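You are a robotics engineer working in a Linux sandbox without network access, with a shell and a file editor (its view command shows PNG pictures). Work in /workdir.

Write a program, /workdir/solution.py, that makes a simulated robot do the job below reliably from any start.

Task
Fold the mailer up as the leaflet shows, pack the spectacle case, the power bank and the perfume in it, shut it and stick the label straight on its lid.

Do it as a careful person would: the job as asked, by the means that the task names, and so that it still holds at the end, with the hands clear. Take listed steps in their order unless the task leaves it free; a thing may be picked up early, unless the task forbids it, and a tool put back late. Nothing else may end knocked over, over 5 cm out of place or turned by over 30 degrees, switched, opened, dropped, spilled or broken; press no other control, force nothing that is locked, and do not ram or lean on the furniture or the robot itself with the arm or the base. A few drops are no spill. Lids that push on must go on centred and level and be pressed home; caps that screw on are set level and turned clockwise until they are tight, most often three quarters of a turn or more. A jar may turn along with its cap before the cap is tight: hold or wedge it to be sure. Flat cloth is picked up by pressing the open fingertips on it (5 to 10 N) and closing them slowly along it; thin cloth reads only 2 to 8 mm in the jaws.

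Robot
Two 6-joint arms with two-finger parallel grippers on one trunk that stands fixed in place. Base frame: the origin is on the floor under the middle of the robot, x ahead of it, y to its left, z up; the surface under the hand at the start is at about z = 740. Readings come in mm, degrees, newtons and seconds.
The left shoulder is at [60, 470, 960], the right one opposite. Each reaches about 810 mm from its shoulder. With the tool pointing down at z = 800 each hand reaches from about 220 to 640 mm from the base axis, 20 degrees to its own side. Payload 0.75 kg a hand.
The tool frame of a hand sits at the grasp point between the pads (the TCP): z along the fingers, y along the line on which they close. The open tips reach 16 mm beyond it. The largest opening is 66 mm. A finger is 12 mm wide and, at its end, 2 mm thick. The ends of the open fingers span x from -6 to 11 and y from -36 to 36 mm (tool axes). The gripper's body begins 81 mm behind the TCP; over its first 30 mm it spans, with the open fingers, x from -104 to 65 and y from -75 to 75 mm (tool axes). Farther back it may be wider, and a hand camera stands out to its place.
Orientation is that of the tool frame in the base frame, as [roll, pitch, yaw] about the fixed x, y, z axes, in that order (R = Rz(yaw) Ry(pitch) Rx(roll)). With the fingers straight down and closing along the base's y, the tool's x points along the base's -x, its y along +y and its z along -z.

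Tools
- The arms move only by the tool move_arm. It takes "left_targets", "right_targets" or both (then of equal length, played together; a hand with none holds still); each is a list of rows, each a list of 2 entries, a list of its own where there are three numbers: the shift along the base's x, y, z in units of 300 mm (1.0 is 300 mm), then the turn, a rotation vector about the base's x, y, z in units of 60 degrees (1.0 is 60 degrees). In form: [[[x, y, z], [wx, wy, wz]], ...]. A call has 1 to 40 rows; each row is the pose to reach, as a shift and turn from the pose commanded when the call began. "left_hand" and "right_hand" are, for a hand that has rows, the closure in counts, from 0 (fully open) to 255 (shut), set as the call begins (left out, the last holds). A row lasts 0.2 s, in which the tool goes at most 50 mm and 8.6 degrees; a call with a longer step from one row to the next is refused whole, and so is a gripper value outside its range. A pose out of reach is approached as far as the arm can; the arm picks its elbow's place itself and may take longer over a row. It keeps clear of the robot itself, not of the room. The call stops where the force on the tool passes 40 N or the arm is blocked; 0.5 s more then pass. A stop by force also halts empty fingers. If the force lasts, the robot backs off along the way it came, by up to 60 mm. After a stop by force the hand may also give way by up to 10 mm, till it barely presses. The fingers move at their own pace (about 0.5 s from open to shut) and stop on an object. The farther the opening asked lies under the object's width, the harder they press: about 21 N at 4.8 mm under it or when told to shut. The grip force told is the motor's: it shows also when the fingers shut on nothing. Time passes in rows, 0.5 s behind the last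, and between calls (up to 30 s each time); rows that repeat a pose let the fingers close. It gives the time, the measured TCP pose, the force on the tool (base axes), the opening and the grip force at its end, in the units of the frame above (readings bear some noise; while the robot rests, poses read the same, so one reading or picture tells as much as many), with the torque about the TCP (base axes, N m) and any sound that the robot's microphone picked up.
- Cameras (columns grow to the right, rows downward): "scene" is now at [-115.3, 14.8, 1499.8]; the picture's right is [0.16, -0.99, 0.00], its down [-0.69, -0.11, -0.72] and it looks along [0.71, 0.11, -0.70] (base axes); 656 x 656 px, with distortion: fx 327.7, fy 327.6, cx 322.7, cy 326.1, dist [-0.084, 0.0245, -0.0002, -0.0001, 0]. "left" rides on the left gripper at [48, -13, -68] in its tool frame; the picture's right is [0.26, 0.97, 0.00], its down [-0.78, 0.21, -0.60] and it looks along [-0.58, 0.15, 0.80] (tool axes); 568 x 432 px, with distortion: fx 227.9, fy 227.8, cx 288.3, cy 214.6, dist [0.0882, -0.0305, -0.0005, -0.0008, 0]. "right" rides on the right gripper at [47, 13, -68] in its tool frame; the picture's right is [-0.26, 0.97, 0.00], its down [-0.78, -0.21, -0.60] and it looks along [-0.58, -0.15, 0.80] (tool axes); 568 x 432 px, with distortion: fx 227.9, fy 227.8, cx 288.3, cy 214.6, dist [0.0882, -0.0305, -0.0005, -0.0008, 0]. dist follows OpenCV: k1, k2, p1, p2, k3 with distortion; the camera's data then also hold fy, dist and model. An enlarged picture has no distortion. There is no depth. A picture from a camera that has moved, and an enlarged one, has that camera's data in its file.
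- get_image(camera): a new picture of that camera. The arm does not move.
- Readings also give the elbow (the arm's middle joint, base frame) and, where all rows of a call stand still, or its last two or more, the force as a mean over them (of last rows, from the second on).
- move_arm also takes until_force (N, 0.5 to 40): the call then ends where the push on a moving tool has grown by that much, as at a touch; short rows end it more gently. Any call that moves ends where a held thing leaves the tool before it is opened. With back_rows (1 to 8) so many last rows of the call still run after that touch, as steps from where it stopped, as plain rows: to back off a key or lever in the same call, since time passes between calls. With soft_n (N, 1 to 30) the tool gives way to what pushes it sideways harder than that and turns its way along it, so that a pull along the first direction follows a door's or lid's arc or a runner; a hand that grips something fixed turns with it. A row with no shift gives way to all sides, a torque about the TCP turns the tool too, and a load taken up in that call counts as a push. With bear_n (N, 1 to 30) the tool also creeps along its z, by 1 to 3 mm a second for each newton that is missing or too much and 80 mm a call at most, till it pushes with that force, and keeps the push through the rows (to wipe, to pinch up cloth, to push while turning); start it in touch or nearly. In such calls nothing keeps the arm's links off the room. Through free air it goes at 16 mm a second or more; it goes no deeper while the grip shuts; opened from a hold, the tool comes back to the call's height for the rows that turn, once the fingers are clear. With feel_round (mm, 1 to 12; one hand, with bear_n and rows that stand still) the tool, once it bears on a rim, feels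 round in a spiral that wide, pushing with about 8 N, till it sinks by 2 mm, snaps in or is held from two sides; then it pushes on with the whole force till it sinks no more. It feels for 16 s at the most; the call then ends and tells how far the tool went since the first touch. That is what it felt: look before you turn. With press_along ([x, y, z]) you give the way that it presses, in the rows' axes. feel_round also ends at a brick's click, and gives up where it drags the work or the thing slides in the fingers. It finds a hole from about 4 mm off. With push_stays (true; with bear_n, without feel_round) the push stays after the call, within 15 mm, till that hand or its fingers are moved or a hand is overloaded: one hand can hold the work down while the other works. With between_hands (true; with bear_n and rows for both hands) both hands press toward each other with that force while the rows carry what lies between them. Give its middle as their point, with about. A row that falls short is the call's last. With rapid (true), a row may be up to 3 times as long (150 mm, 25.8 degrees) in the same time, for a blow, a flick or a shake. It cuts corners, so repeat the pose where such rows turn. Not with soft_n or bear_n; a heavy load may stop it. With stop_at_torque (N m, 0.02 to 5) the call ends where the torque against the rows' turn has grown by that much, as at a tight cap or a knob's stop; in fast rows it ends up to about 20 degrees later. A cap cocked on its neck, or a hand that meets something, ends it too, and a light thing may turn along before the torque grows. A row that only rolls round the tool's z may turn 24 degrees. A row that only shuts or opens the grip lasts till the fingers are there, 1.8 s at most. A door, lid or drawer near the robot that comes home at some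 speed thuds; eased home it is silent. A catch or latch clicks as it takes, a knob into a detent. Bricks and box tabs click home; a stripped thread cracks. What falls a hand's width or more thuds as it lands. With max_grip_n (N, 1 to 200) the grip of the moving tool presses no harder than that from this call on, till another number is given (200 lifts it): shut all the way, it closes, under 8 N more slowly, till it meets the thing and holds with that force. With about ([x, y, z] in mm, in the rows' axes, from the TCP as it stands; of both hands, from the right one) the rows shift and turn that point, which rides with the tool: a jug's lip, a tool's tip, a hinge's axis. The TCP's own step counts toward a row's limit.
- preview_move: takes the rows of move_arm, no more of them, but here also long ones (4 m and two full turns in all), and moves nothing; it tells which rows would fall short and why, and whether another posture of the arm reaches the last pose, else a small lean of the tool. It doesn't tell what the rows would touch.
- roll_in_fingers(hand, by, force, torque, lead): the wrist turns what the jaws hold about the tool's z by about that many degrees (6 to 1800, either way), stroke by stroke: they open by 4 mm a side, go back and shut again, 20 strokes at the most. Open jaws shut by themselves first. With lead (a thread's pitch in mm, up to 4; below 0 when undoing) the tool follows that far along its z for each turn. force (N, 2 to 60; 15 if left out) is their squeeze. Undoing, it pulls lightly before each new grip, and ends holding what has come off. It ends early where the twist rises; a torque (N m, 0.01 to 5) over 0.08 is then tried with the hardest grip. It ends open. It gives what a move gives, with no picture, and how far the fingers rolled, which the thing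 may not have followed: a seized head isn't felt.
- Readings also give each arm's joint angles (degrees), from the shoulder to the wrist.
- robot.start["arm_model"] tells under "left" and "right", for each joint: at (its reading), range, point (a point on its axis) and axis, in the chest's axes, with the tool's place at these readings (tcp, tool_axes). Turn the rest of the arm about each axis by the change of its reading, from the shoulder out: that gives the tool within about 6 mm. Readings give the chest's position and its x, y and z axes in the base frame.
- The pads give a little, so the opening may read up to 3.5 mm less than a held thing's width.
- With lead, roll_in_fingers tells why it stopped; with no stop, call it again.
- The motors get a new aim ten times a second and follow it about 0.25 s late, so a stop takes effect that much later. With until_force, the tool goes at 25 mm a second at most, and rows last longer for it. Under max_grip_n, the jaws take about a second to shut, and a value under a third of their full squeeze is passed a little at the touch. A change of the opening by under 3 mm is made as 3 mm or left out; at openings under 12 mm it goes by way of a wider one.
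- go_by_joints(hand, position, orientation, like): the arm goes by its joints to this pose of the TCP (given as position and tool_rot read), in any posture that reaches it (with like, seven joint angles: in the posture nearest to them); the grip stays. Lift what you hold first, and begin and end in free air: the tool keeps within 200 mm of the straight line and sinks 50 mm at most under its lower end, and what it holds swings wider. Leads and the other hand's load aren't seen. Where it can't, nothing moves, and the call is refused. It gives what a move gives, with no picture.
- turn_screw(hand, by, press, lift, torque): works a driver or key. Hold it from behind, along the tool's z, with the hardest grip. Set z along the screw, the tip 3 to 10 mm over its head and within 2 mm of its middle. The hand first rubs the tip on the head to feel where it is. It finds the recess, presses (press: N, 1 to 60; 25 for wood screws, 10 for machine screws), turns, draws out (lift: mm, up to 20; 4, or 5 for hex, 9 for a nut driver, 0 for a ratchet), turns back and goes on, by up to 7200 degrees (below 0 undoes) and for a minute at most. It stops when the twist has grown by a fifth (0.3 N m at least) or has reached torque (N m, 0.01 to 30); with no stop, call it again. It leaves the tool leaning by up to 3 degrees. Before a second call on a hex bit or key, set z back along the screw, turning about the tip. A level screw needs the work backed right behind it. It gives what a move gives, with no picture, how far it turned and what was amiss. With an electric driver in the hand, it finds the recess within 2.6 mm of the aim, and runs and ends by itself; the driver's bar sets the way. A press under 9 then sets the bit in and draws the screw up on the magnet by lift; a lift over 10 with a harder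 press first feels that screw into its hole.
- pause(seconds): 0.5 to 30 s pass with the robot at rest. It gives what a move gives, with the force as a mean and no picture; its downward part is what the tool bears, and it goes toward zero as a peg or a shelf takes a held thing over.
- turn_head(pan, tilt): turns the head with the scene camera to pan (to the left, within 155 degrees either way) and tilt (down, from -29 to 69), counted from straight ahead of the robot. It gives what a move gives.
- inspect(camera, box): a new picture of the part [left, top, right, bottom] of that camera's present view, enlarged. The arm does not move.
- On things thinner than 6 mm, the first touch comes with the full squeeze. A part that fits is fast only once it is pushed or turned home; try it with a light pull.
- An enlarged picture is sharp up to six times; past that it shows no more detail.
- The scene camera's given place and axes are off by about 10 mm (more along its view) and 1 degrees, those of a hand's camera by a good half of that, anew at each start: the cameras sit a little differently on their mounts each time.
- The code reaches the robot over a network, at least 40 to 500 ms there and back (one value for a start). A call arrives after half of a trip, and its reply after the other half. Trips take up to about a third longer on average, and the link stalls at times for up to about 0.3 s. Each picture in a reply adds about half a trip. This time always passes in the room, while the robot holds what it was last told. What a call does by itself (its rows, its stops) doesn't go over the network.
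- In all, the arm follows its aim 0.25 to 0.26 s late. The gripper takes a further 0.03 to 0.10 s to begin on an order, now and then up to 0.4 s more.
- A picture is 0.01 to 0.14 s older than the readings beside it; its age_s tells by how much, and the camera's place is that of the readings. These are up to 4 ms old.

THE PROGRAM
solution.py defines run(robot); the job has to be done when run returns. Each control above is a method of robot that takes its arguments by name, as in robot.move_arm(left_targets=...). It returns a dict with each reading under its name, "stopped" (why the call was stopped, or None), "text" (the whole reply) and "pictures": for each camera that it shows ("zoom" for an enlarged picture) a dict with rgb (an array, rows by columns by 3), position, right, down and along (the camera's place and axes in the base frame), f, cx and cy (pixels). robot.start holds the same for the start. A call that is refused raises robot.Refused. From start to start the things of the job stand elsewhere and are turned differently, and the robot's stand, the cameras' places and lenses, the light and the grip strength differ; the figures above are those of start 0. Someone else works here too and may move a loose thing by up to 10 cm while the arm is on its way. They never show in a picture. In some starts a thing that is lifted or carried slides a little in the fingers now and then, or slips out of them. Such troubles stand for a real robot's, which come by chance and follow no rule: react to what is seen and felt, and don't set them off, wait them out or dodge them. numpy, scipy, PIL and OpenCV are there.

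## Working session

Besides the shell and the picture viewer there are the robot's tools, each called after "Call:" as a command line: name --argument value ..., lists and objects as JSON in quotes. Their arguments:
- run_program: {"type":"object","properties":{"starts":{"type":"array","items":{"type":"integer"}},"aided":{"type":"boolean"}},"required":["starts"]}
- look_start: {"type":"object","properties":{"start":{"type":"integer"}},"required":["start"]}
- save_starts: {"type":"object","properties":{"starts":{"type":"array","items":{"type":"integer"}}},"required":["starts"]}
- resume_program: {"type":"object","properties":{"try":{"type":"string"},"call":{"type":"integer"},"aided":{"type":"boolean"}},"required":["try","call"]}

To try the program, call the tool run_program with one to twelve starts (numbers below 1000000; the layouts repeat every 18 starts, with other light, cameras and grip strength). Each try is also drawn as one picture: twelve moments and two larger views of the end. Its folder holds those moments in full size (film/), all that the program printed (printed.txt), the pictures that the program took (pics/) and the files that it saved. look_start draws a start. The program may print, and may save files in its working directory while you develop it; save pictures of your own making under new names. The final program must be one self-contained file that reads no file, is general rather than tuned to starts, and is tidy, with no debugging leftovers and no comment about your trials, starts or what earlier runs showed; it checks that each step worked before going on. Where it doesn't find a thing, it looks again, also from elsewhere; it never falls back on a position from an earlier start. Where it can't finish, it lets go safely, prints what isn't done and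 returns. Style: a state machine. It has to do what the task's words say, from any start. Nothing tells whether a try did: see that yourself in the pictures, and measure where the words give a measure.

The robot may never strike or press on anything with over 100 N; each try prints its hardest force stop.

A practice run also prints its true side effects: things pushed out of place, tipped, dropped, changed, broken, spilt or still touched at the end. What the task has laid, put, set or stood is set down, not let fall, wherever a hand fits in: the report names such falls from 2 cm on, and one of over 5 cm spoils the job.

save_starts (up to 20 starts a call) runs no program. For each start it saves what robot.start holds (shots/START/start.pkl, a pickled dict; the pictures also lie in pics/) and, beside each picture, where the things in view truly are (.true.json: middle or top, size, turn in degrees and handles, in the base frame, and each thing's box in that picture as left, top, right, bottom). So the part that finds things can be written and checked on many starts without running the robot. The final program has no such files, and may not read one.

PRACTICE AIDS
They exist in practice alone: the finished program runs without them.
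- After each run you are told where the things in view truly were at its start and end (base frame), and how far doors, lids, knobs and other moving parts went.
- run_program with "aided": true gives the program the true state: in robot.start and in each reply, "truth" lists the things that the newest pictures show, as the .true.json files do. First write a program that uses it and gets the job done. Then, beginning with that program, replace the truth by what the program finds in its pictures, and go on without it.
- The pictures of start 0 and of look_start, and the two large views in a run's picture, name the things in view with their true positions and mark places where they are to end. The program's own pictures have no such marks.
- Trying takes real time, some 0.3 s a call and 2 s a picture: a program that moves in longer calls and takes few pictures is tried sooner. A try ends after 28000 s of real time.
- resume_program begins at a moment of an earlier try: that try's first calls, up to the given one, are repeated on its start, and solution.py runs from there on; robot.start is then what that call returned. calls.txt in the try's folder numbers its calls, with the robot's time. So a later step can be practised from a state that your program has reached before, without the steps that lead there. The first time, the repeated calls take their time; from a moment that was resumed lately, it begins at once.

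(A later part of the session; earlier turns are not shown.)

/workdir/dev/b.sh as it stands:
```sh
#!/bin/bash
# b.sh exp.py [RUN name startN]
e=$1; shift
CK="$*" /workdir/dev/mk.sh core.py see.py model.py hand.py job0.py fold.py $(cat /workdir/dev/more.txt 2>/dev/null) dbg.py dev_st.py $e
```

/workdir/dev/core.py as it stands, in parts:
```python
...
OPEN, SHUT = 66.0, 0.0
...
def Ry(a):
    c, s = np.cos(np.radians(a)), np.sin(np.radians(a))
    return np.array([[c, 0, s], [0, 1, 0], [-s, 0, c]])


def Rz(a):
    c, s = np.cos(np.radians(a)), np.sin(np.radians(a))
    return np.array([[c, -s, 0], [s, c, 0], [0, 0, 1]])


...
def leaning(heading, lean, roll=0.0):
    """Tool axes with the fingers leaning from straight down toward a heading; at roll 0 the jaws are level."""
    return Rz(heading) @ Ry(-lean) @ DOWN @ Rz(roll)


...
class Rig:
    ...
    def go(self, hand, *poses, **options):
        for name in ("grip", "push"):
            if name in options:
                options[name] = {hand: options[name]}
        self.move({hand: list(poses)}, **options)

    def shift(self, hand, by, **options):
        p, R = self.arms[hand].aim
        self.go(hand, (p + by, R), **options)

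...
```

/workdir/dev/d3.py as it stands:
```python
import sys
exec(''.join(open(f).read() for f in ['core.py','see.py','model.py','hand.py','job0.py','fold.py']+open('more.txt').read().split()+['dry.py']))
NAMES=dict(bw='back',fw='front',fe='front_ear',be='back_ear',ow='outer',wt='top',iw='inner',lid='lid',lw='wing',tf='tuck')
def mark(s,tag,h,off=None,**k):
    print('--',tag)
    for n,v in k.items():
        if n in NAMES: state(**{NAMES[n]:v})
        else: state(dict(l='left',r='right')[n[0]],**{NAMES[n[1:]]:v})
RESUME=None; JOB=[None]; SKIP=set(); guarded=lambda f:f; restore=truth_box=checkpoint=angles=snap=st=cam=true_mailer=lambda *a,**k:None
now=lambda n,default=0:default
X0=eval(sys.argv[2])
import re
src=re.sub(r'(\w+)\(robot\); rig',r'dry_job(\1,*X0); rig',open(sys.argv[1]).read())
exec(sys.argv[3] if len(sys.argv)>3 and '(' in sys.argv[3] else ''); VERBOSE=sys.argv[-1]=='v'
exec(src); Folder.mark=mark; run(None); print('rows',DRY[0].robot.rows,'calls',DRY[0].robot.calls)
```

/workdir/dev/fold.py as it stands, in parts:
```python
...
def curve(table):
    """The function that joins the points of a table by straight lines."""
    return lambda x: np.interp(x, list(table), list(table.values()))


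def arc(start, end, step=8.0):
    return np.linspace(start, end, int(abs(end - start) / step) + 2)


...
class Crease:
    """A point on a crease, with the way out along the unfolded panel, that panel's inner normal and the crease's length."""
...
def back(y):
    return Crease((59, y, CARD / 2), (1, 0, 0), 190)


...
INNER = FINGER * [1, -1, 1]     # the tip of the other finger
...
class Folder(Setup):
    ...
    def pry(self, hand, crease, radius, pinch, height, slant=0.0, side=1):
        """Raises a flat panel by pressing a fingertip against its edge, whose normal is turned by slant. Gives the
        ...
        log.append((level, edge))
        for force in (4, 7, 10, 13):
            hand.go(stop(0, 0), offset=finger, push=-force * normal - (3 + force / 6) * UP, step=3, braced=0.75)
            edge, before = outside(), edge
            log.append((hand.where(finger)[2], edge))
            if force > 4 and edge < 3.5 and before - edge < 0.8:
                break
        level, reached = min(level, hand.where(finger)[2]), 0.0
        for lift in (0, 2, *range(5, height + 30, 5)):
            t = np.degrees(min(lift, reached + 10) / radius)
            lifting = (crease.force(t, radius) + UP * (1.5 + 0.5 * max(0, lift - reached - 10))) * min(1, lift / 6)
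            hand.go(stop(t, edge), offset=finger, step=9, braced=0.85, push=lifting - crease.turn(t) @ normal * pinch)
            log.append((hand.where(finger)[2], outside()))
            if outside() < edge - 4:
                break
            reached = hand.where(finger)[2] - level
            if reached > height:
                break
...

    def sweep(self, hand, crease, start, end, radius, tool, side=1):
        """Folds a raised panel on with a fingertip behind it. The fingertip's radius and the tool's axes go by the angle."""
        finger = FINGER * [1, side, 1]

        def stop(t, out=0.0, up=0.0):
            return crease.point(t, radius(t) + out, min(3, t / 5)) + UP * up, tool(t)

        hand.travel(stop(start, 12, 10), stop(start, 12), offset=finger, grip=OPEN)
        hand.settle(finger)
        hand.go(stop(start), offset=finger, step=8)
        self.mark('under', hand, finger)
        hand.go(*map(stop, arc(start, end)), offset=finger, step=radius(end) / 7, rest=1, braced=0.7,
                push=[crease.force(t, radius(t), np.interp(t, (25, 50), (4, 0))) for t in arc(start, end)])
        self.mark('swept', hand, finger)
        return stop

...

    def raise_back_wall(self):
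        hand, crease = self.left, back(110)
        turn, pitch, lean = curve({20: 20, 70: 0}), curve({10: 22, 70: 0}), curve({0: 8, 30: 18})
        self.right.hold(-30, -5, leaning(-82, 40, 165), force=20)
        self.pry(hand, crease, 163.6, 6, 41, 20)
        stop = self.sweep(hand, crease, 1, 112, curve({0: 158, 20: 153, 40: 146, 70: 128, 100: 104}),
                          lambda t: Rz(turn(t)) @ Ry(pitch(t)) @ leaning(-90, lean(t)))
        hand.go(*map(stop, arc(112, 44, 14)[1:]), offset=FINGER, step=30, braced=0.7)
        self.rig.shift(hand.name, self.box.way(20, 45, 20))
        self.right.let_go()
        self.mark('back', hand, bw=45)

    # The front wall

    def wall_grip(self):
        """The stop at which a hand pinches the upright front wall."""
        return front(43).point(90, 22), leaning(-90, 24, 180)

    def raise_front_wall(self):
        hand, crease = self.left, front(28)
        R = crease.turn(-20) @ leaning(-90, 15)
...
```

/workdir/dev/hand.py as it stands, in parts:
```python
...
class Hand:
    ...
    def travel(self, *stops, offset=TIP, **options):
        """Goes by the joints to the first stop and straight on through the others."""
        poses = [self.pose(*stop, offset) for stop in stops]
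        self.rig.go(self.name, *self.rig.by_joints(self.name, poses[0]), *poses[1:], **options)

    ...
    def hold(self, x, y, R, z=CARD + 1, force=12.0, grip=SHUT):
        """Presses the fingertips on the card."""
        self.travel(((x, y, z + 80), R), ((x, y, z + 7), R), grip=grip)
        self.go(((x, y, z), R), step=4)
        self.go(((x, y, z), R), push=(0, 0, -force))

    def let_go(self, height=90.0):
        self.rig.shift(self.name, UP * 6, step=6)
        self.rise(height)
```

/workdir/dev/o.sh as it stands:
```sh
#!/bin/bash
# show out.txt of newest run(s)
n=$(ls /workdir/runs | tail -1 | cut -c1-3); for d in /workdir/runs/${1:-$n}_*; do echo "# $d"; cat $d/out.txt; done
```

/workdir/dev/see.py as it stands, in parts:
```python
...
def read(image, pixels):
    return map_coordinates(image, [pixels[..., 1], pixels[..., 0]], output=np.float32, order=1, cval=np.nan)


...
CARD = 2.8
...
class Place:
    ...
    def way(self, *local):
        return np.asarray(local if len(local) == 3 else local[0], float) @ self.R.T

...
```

Call:
run_program --starts '[8,7]' --aided true

```text
start 8: the program ran to its end; ended at 161 s after 85 calls; force stops 0; side effects: none; picture: runs/039_start8/film.png
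truly, at the start (base frame, mm): mailer middle [331.0, 29.0, 741.0], turned -85.0 degrees; spectacle case middle [365.0, 404.0, 753.0], turned -94.0 degrees; mailer inside top [335.0, 29.0, 743.0], turned -85.0 degrees; power bank middle [522.0, 293.0, 750.0], turned -154.0 degrees; perfume middle [411.0, 292.0, 753.0], turned -17.0 degrees; label middle [397.0, -391.0, 815.0], turned -86.0 degrees; mailer left inner wall middle [315.0, 227.0, 741.0], turned to 0.0 degrees (shut 90.0, open 0.0); mailer right front ear middle [251.0, -99.0, 741.0], turned to -0.0 degrees (shut 90.0, open 0.0); mailer right outer wall middle [341.0, -101.0, 741.0], turned to -0.0 degrees (shut 90.0, open 0.0); mailer left wall top middle [318.0, 193.0, 741.0], turned to 0.0 degrees (shut 90.0, open 0.0); mailer front wall middle [241.0, 21.0, 741.0], turned to 0.0 degrees (shut 90.0, open 0.0); mailer left back ear middle [410.0, 156.0, 741.0], turned to 0.0 degrees (shut 90.0, open 0.0); mailer right wall top middle [343.0, -136.0, 741.0], turned to 0.0 degrees (shut 90.0, open 0.0); mailer left lid wing middle [501.0, 153.0, 741.0], turned to 0.0 degrees (shut 90.0, open 0.0); mailer right inner wall middle [346.0, -170.0, 741.0], turned to 0.0 degrees (shut 90.0, open 0.0); mailer left outer wall middle [320.0, 158.0, 741.0], turned to -0.0 degrees (shut 90.0, open 0.0)
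truly, at the end (base frame, mm): mailer middle [316.0, -4.0, 742.0], turned -71.0 degrees; spectacle case middle [365.0, 404.0, 753.0], turned -94.0 degrees; mailer inside top [319.0, -2.0, 743.0], turned -71.0 degrees; power bank middle [522.0, 293.0, 750.0], turned -154.0 degrees; perfume middle [411.0, 292.0, 753.0], turned -17.0 degrees; label middle [397.0, -391.0, 815.0], turned -86.0 degrees; mailer front wall middle [230.0, -32.0, 742.0], turned to 0.0 degrees (shut 90.0, open 0.0); mailer left lid wing middle [451.0, 158.0, 742.0], turned to 0.1 degrees (shut 90.0, open 0.0); mailer back wall middle [402.0, 25.0, 742.0], turned to -0.0 degrees (shut 90.0, open 0.0); mailer left back ear middle [362.0, 140.0, 742.0], turned to 0.0 degrees (shut 90.0, open 0.0); mailer right outer wall middle [357.0, -127.0, 742.0], turned to 0.0 degrees (shut 90.0, open 0.0); mailer right front ear middle [270.0, -147.0, 742.0], turned to 0.0 degrees (shut 90.0, open 0.0); mailer left front ear middle [193.0, 83.0, 742.0], turned to 0.0 degrees (shut 90.0, open 0.0); mailer left outer wall middle [274.0, 120.0, 742.0], turned to 0.0 degrees (shut 90.0, open 0.0); mailer right wall top middle [368.0, -160.0, 742.0], turned to 0.3 degrees (shut 90.0, open 0.0); mailer right back ear middle [439.0, -90.0, 742.0], turned to 0.0 degrees (shut 90.0, open 0.0)
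truly, parts that move: mailer left inner wall turns from 90 (shut) to 0 (open) degrees: 0 at the start, 0 to 0 on the way, -0 at the end; mailer right front ear turns from 90 (shut) to 0 (open) degrees: -0 at the start, -0 to -0 on the way, 0 at the end; mailer right outer wall turns from 90 (shut) to 0 (open) degrees: -0 at the start, -0 to -0 on the way, 0 at the end; mailer left wall top turns from 90 (shut) to 0 (open) degrees: 0 at the start, 0 to 0.3 on the way, 0.3 at the end; mailer front wall turns from 90 (shut) to 0 (open) degrees: 0 at the start, 0 to 0 on the way, 0 at the end; mailer left back ear turns from 90 (shut) to 0 (open) degrees: 0 at the start, 0 to 0 on the way, 0 at the end; mailer right wall top turns from 90 (shut) to 0 (open) degrees: 0 at the start, 0 to 0.3 on the way, 0.3 at the end; mailer left lid wing turns from 90 (shut) to 0 (open) degrees: 0 at the start, 0 to 5.4 on the way, 0.1 at the end

start 7: the program ran to its end; ended at 158 s after 91 calls; force stops 0; side effects: none; picture: runs/039_start7/film.png
truly, at the start (base frame, mm): mailer middle [281.0, 89.0, 741.0], turned -102.0 degrees; spectacle case middle [409.0, 370.0, 753.0], turned 28.0 degrees; mailer inside top [285.0, 88.0, 743.0], turned -102.0 degrees; power bank middle [546.0, 279.0, 750.0], turned -176.0 degrees; perfume middle [550.0, 370.0, 753.0], turned -109.0 degrees; label middle [240.0, -293.0, 815.0], turned -127.0 degrees; mailer left inner wall middle [323.0, 283.0, 741.0], turned to 0.0 degrees (shut 90.0, open 0.0); mailer left wall top middle [315.0, 250.0, 741.0], turned to 0.0 degrees (shut 90.0, open 0.0); mailer right outer wall middle [253.0, -38.0, 741.0], turned to -0.0 degrees (shut 90.0, open 0.0); mailer right back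 ear middle [343.0, -49.0, 741.0], turned to 0.0 degrees (shut 90.0, open 0.0); mailer right wall top middle [246.0, -73.0, 741.0], turned to 0.0 degrees (shut 90.0, open 0.0); mailer left outer wall middle [308.0, 216.0, 741.0], turned to -0.0 degrees (shut 90.0, open 0.0); mailer right inner wall middle [239.0, -106.0, 741.0], turned to 0.0 degrees (shut 90.0, open 0.0); mailer left front ear middle [219.0, 226.0, 741.0], turned to -0.0 degrees (shut 90.0, open 0.0); mailer back wall middle [369.0, 70.0, 741.0], turned to -0.0 degrees (shut 90.0, open 0.0); mailer left back ear middle [393.0, 188.0, 741.0], turned to 0.0 degrees (shut 90.0, open 0.0)
truly, at the end (base frame, mm): mailer middle [301.0, 1.0, 742.0], turned -73.0 degrees; spectacle case middle [409.0, 370.0, 753.0], turned 28.0 degrees; mailer inside top [305.0, 2.0, 743.0], turned -73.0 degrees; power bank middle [546.0, 279.0, 750.0], turned -176.0 degrees; perfume middle [550.0, 370.0, 753.0], turned -109.0 degrees; label middle [240.0, -293.0, 815.0], turned -127.0 degrees; mailer front wall middle [215.0, -26.0, 742.0], turned to 0.0 degrees (shut 90.0, open 0.0); mailer left lid wing middle [436.0, 157.0, 772.0], turned to -0.3 degrees (shut 90.0, open 0.0); mailer back wall middle [388.0, 27.0, 744.0], turned to 4.9 degrees (shut 90.0, open 0.0); mailer left back ear middle [351.0, 143.0, 744.0], turned to 0.0 degrees (shut 90.0, open 0.0); mailer right outer wall middle [339.0, -124.0, 742.0], turned to 0.0 degrees (shut 90.0, open 0.0); mailer right front ear middle [251.0, -141.0, 742.0], turned to 0.0 degrees (shut 90.0, open 0.0); mailer left outer wall middle [263.0, 125.0, 742.0], turned to 0.0 degrees (shut 90.0, open 0.0); mailer left front ear middle [181.0, 91.0, 742.0], turned to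 0.0 degrees (shut 90.0, open 0.0); mailer right wall top middle [350.0, -157.0, 742.0], turned to 0.1 degrees (shut 90.0, open 0.0); mailer lid middle [467.0, 51.0, 772.0], turned to 21.0 degrees (shut 90.0, open 0.0)
truly, parts that move: mailer left inner wall turns from 90 (shut) to 0 (open) degrees: 0 at the start, 0 to 0 on the way, -0 at the end; mailer left wall top turns from 90 (shut) to 0 (open) degrees: 0 at the start, 0 to 0.4 on the way, 0.4 at the end; mailer right outer wall turns from 90 (shut) to 0 (open) degrees: -0 at the start, -0 to -0 on the way, 0 at the end; mailer right back ear turns from 90 (shut) to 0 (open) degrees: 0 at the start, 0 to 0 on the way, -0 at the end; mailer right wall top turns from 90 (shut) to 0 (open) degrees: 0 at the start, 0 to 0.1 on the way, 0.1 at the end; mailer left outer wall turns from 90 (shut) to 0 (open) degrees: -0 at the start, -0 to -0 on the way, 0 at the end; mailer right inner wall turns from 90 (shut) to 0 (open) degrees: 0 at the start, 0 to 0 on the way, 0 at the end; mailer left front ear turns from 90 (shut) to 0 (open) degrees: -0 at the start, -0 to -0 on the way, 0 at the end
```

```bash
cd /workdir/dev; ./o.sh | sed 's/[a-z]*=-\?[0-9]*? //g' | cut -c1-200
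```

```text
# /workdir/runs/039_start7
cal [1.7 0.7 1.2 1.6 0.7 1.8 0.8 1.6 0.6 0.9 1.2 6.3 1.3 1.2 0.8 1.8 0.8 0.8] [280.   88.2 740. ] -12.1 [281.  89. -12.]
box [280.   88.2 -12.1] 
box [304.    2.2  15.2] 
   pry 3.6/7.5 3.7/0.5 3.9/-2.6 3.9/-2.8 4.0/-2.7 4.6/-2.8 6.4/-2.8 12.3/-3.0 17.7/-3.1 23.3/-3.1 27.7/-3.0 31.8/-3.3 35.8/-3.1 40.5/-3.4 45.2/-3.3
swept l [ 17.7 110.4  96.4] F [ 0.9 -2.7 -1.3] g 65.9 bw=5 [302.   2.  17.] t 0
back l [149.6 149.8 124. ] F [ 2.1 -3.3 -2. ] g 65.9 bw=5 lid=21 [301.   1.  17.] t 0
TROUBLE mailer back wall is 4.9
real 220 robot 157.9 calls 91
# /workdir/runs/039_start8
cal [0.9 0.8 0.6 0.7 0.8 1.  1.3 0.7 0.3 0.5 0.7 1.2 2.1 1.1 2.  0.5 0.5] [334.1  30.9 740. ] 5.3 [331.  29.   5.]
box [334.1  30.9   5.3] 
box [320.1  -1.1  18.7] 
   pry 2.9/7.1 3.0/2.7 3.0/1.1 3.0/0.9 4.5/1.2 5.2/0.8 5.7/0.7 10.8/0.8 18.2/0.6 20.4/0.3 27.4/0.2 30.5/0.1 35.8/0.1 41.2/-0.1 45.2/-0.3
swept l [ 15.7 109.5  95.6] F [ 1.5 -3.6 -1.8] g 65.8  [316.  -3.  19.] t 0
back l [151.3 149.3 120.9] F [ 2.9 -2.4 -1.2] g 65.8  [316.  -4.  19.] t 0
TROUBLE mailer back wall is -0.0
real 223 robot 160.3 calls 85
```

```bash
cd /workdir/dev
python3 - <<'E'
s=open('fold.py').read()
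def rep(a,b,n=1):
    global s
    assert s.count(a)==n,(a,s.count(a)); s=s.replace(a,b)
a=s.index("    def raise_back_wall"); b=s.index("    # The front wall")
s=s[:a]+'''    def raise_back_wall(self):
        hand, crease = self.left, back(108)
        turn, pitch, lean = curve({15: 20, 50: 0}), curve({30: 35, 110: -10}), curve({5: 8, 40: 26})
        self.right.hold(-30, -5, leaning(-82, 40, 165), force=20)
        self.pry(hand, Crease((122, 110, CARD / 2), (1, 0, 0), 173), 100.6, 6, 60, 20, side=-1)
        self.mark('lid', hand, INNER)
        stop = self.sweep(hand, crease, 0.5, 116, curve({0: 153, 8: 141, 20: 123, 36: 109, 70: 103}),
                          lambda t: Rz(turn(t)) @ Ry(pitch(t)) @ leaning(-90, lean(t), 180), -1, 1.5)
        hand.go(*map(stop, arc(116, 40, 14)[1:]), offset=INNER, step=30, braced=0.7)
        self.rig.shift(hand.name, self.box.way(15, 70, 5))
        self.right.let_go()
        self.mark('back', hand, bw=45)

'''+s[b:]
rep("tool, side=1):","tool, side=1, inward=4.0):")
rep("np.interp(t, (25, 50), (4, 0))","np.interp(t, (25, 50), (inward, 0))")
rep("hand.travel(stop(start, 12, 10), stop(start, 12), offset=finger, grip=OPEN)","hand.travel(stop(start, 18, 12), stop(start, 18), offset=finger, grip=OPEN)")
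rep("for lift in (0, 2, *range(5, height + 30, 5)):","for lift in (0, 2, 5, 10, *range(15, height + 30, 6)):")
rep("t = np.degrees(min(lift, reached + 10) / radius)","t = np.degrees(np.arcsin(min(lift, reached + 10) / radius))")
open('fold.py','w').write(s)
E
python3 d3.py e25.py 331,29,5 v | grep -v "^pry.* r n\|^  \|^ \[" | head -48 | tail -42; ./b.sh e25.py
```

```text
drag:805 l n=12 [ 40. 170.  95.] [ 41.  13. 117.   5.  38. -18.] 
drag:805 r n=12 [  40. -170.   95.] [ 44.  23. 100.   6.  45. -25.] 
drag:807 l n=3 [ 40. 140.  11.] [ 44.  28. 114.   5.  26. -16.] 
drag:807 r n=3 [  40. -140.   11.] [ 47.  36.  97.   6.  35. -23.] 
drag:808 l n=2 [ 40. 140.   5.] [ 44.  29. 114.   5.  26. -16.] 
drag:808 r n=2 [  40. -140.    5.] [ 47.  37.  97.   7.  35. -23.] 
drag:815 l n=8 [ 40. 140.   5.] [ 55.  27. 118.  -7.  24.  21.] 
drag:815 r n=8 [  40. -140.    5.] [ 43.  38.  94.  12.  38. -46.] 
drag:817 l n=2 [ 40. 140.   5.] [ 55.  27. 118.  -7.  24.  21.] 
drag:817 r n=2 [  40. -140.    5.] [ 43.  38.  94.  12.  38. -46.] 
drag:818 l n=2 [ 40. 140.  11.] [ 55.  26. 118.  -7.  25.  21.] 
drag:818 r n=2 [  40. -140.   11.] [ 43.  37.  94.  11.  39. -46.] 
drag:819 l n=3 [ 40. 190. 105.] [ 52.   6. 125.  -4.  37.  15.] 
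drag:819 r n=3 [  40. -190.  105.] [ 37.  24.  96.  11.  51. -49.] 
hold:651 r n=29 [-30.   5.  11.] [ 52.  39. 104.  75.  30.  80.] 
hold:652 r n=2 [-30.   5.   4.] [ 52.  40. 104.  77.  30.  78.] 
hold:653 r n=7 [-30.   5.   4.] [ 52.  40. 104.  77.  30.  78.] 
pry:842 l n=35 [198. 101.  17.] [ 31.  49.  71.  16.  66. 154.] 
pry:844 l n=2 [198. 101.   9.] [ 31.  49.  71.  16.  65. 154.] 
pry:848 l n=3 [192.  99.   9.] [ 32.  49.  72.  16.  65. 154.] 
pry:848 l n=2 [192.  99.   9.] [ 32.  49.  72.  16.  65. 154.] 
pry:857 l n=2 [192.  99.   9.] [ 32.  49.  72.  16.  65. 154.] 
pry:857 l n=1 [192.  99.  11.] [ 32.  49.  72.  16.  65. 155.] 
pry:857 l n=1 [192.  99.  14.] [ 32.  48.  72.  15.  65. 155.] 
pry:857 l n=1 [191.  99.  19.] [ 32.  48.  73.  15.  65. 156.] 
pry:857 l n=1 [190.  99.  23.] [ 33.  47.  73.  14.  65. 156.] 
pry:857 l n=1 [189.  99.  29.] [ 33.  46.  73.  13.  65. 157.] 
pry:857 l n=1 [188.  99.  35.] [ 33.  45.  74.  13.  65. 158.] 
pry:857 l n=1 [186.  99.  40.] [ 34.  44.  74.  12.  65. 159.] 
pry:857 l n=1 [183.  99.  46.] [ 34.  43.  75.  11.  65. 159.] 
pry:857 l n=1 [180.  99.  51.] [ 35.  42.  76.  10.  65. 160.] 
pry:857 l n=1 [177.  99.  57.] [ 36.  41.  76.  10.  65. 161.] 
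pry:857 l n=1 [173.  98.  62.] [ 36.  40.  77.   9.  65. 162.] 
pry:857 l n=1 [169.  98.  68.] [ 37.  39.  78.   8.  65. 164.]  ROOM=11
-- pried
pry:866 l n=5 [195. 103.  52.] [ 33.  43.  74.  11.  67. 158.]  ROOM=11
-- lid
sweep:876 l n=7 [203.  98.  22.] [ 23.  52.  70.  37.  72. 139.] 
sweep:878 l n=3 [185.  98.  22.] [ 24.  50.  74.  38.  69. 139.] 
-- underTraceback (most recent call last):
  File "/workdir/dev/d3.py", line 15, in <module>
    exec(src); Folder.mark=mark; run(None); print('rows',DRY[0].robot.rows,'calls',DRY[0].robot.calls)
                                 ~~~^^^^^^
  File "<string>", line 11, in run
  File "<string>", line 893, in raise_back_wall
  File "<string>", line 880, in sweep
  File "<string>", line 634, in go
  File "<string>", line 1075, in dry_move
  File "<string>", line 276, in move
  File "<string>", line 1072, in dry_rows
  File "<string>", line 265, in rows_for
  File "<string>", line 185, in row_after
Trouble: the left hand does not reach
```

```bash
cd /workdir; ls dev; wc -l dev/*.py
```

```text
b.sh
cal.pkl
core.py
d1.py
d2.py
d3.py
dbg.py
dev_st.py
dry.py
e1.py
e10.py
e11.py
e12.py
e13.py
e14.py
e15.py
e16.py
e17.py
e18.py
e19.py
e2.py
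e20.py
e21.py
e22.py
e23.py
e24.py
e25.py
e26.py
e3.py
e4.py
e5.py
e6.py
e7.py
e8.py
e9.py
fold.py
fold_v1.py
hand.py
job0.py
lib0.py
mk.sh
model.py
more.txt
o.sh
opt.py
s.sh
see.py
t1.py
t10.py
t11.py
t12.py
t13.py
t14.py
t15.py
t16.py
t17.py
t18.py
t2.py
t3.py
t4.py
t5.py
t6.py
t7.py
t8.py
t9.py
v.py
vis0.py
   353 dev/core.py
     7 dev/d1.py
    25 dev/d2.py
    15 dev/d3.py
    71 dev/dbg.py
    21 dev/dev_st.py
    81 dev/dry.py
    20 dev/e1.py
    29 dev/e10.py
    28 dev/e11.py
    26 dev/e12.py
    21 dev/e13.py
    37 dev/e14.py
    17 dev/e15.py
     8 dev/e16.py
    12 dev/e17.py
    17 dev/e18.py
    21 dev/e19.py
    23 dev/e2.py
     6 dev/e20.py
     8 dev/e21.py
     9 dev/e22.py
    22 dev/e23.py
    17 dev/e24.py
    27 dev/e25.py
    15 dev/e26.py
    31 dev/e3.py
    31 dev/e4.py
    27 dev/e5.py
    27 dev/e6.py
    18 dev/e7.py
    23 dev/e8.py
    19 dev/e9.py
   301 dev/fold.py
   163 dev/fold_v1.py
    54 dev/hand.py
    69 dev/job0.py
   113 dev/lib0.py
    31 dev/model.py
    39 dev/opt.py
   219 dev/see.py
    34 dev/t1.py
     7 dev/t10.py
    11 dev/t11.py
     7 dev/t12.py
    14 dev/t13.py
    14 dev/t14.py
    10 dev/t15.py
    22 dev/t16.py
    19 dev/t17.py
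    19 dev/t18.py
    15 dev/t2.py
     7 dev/t3.py
    31 dev/t4.py
    27 dev/t5.py
    23 dev/t6.py
    38 dev/t7.py
    33 dev/t8.py
    31 dev/t9.py
    23 dev/v.py
    41 dev/vis0.py
  2527 total
```

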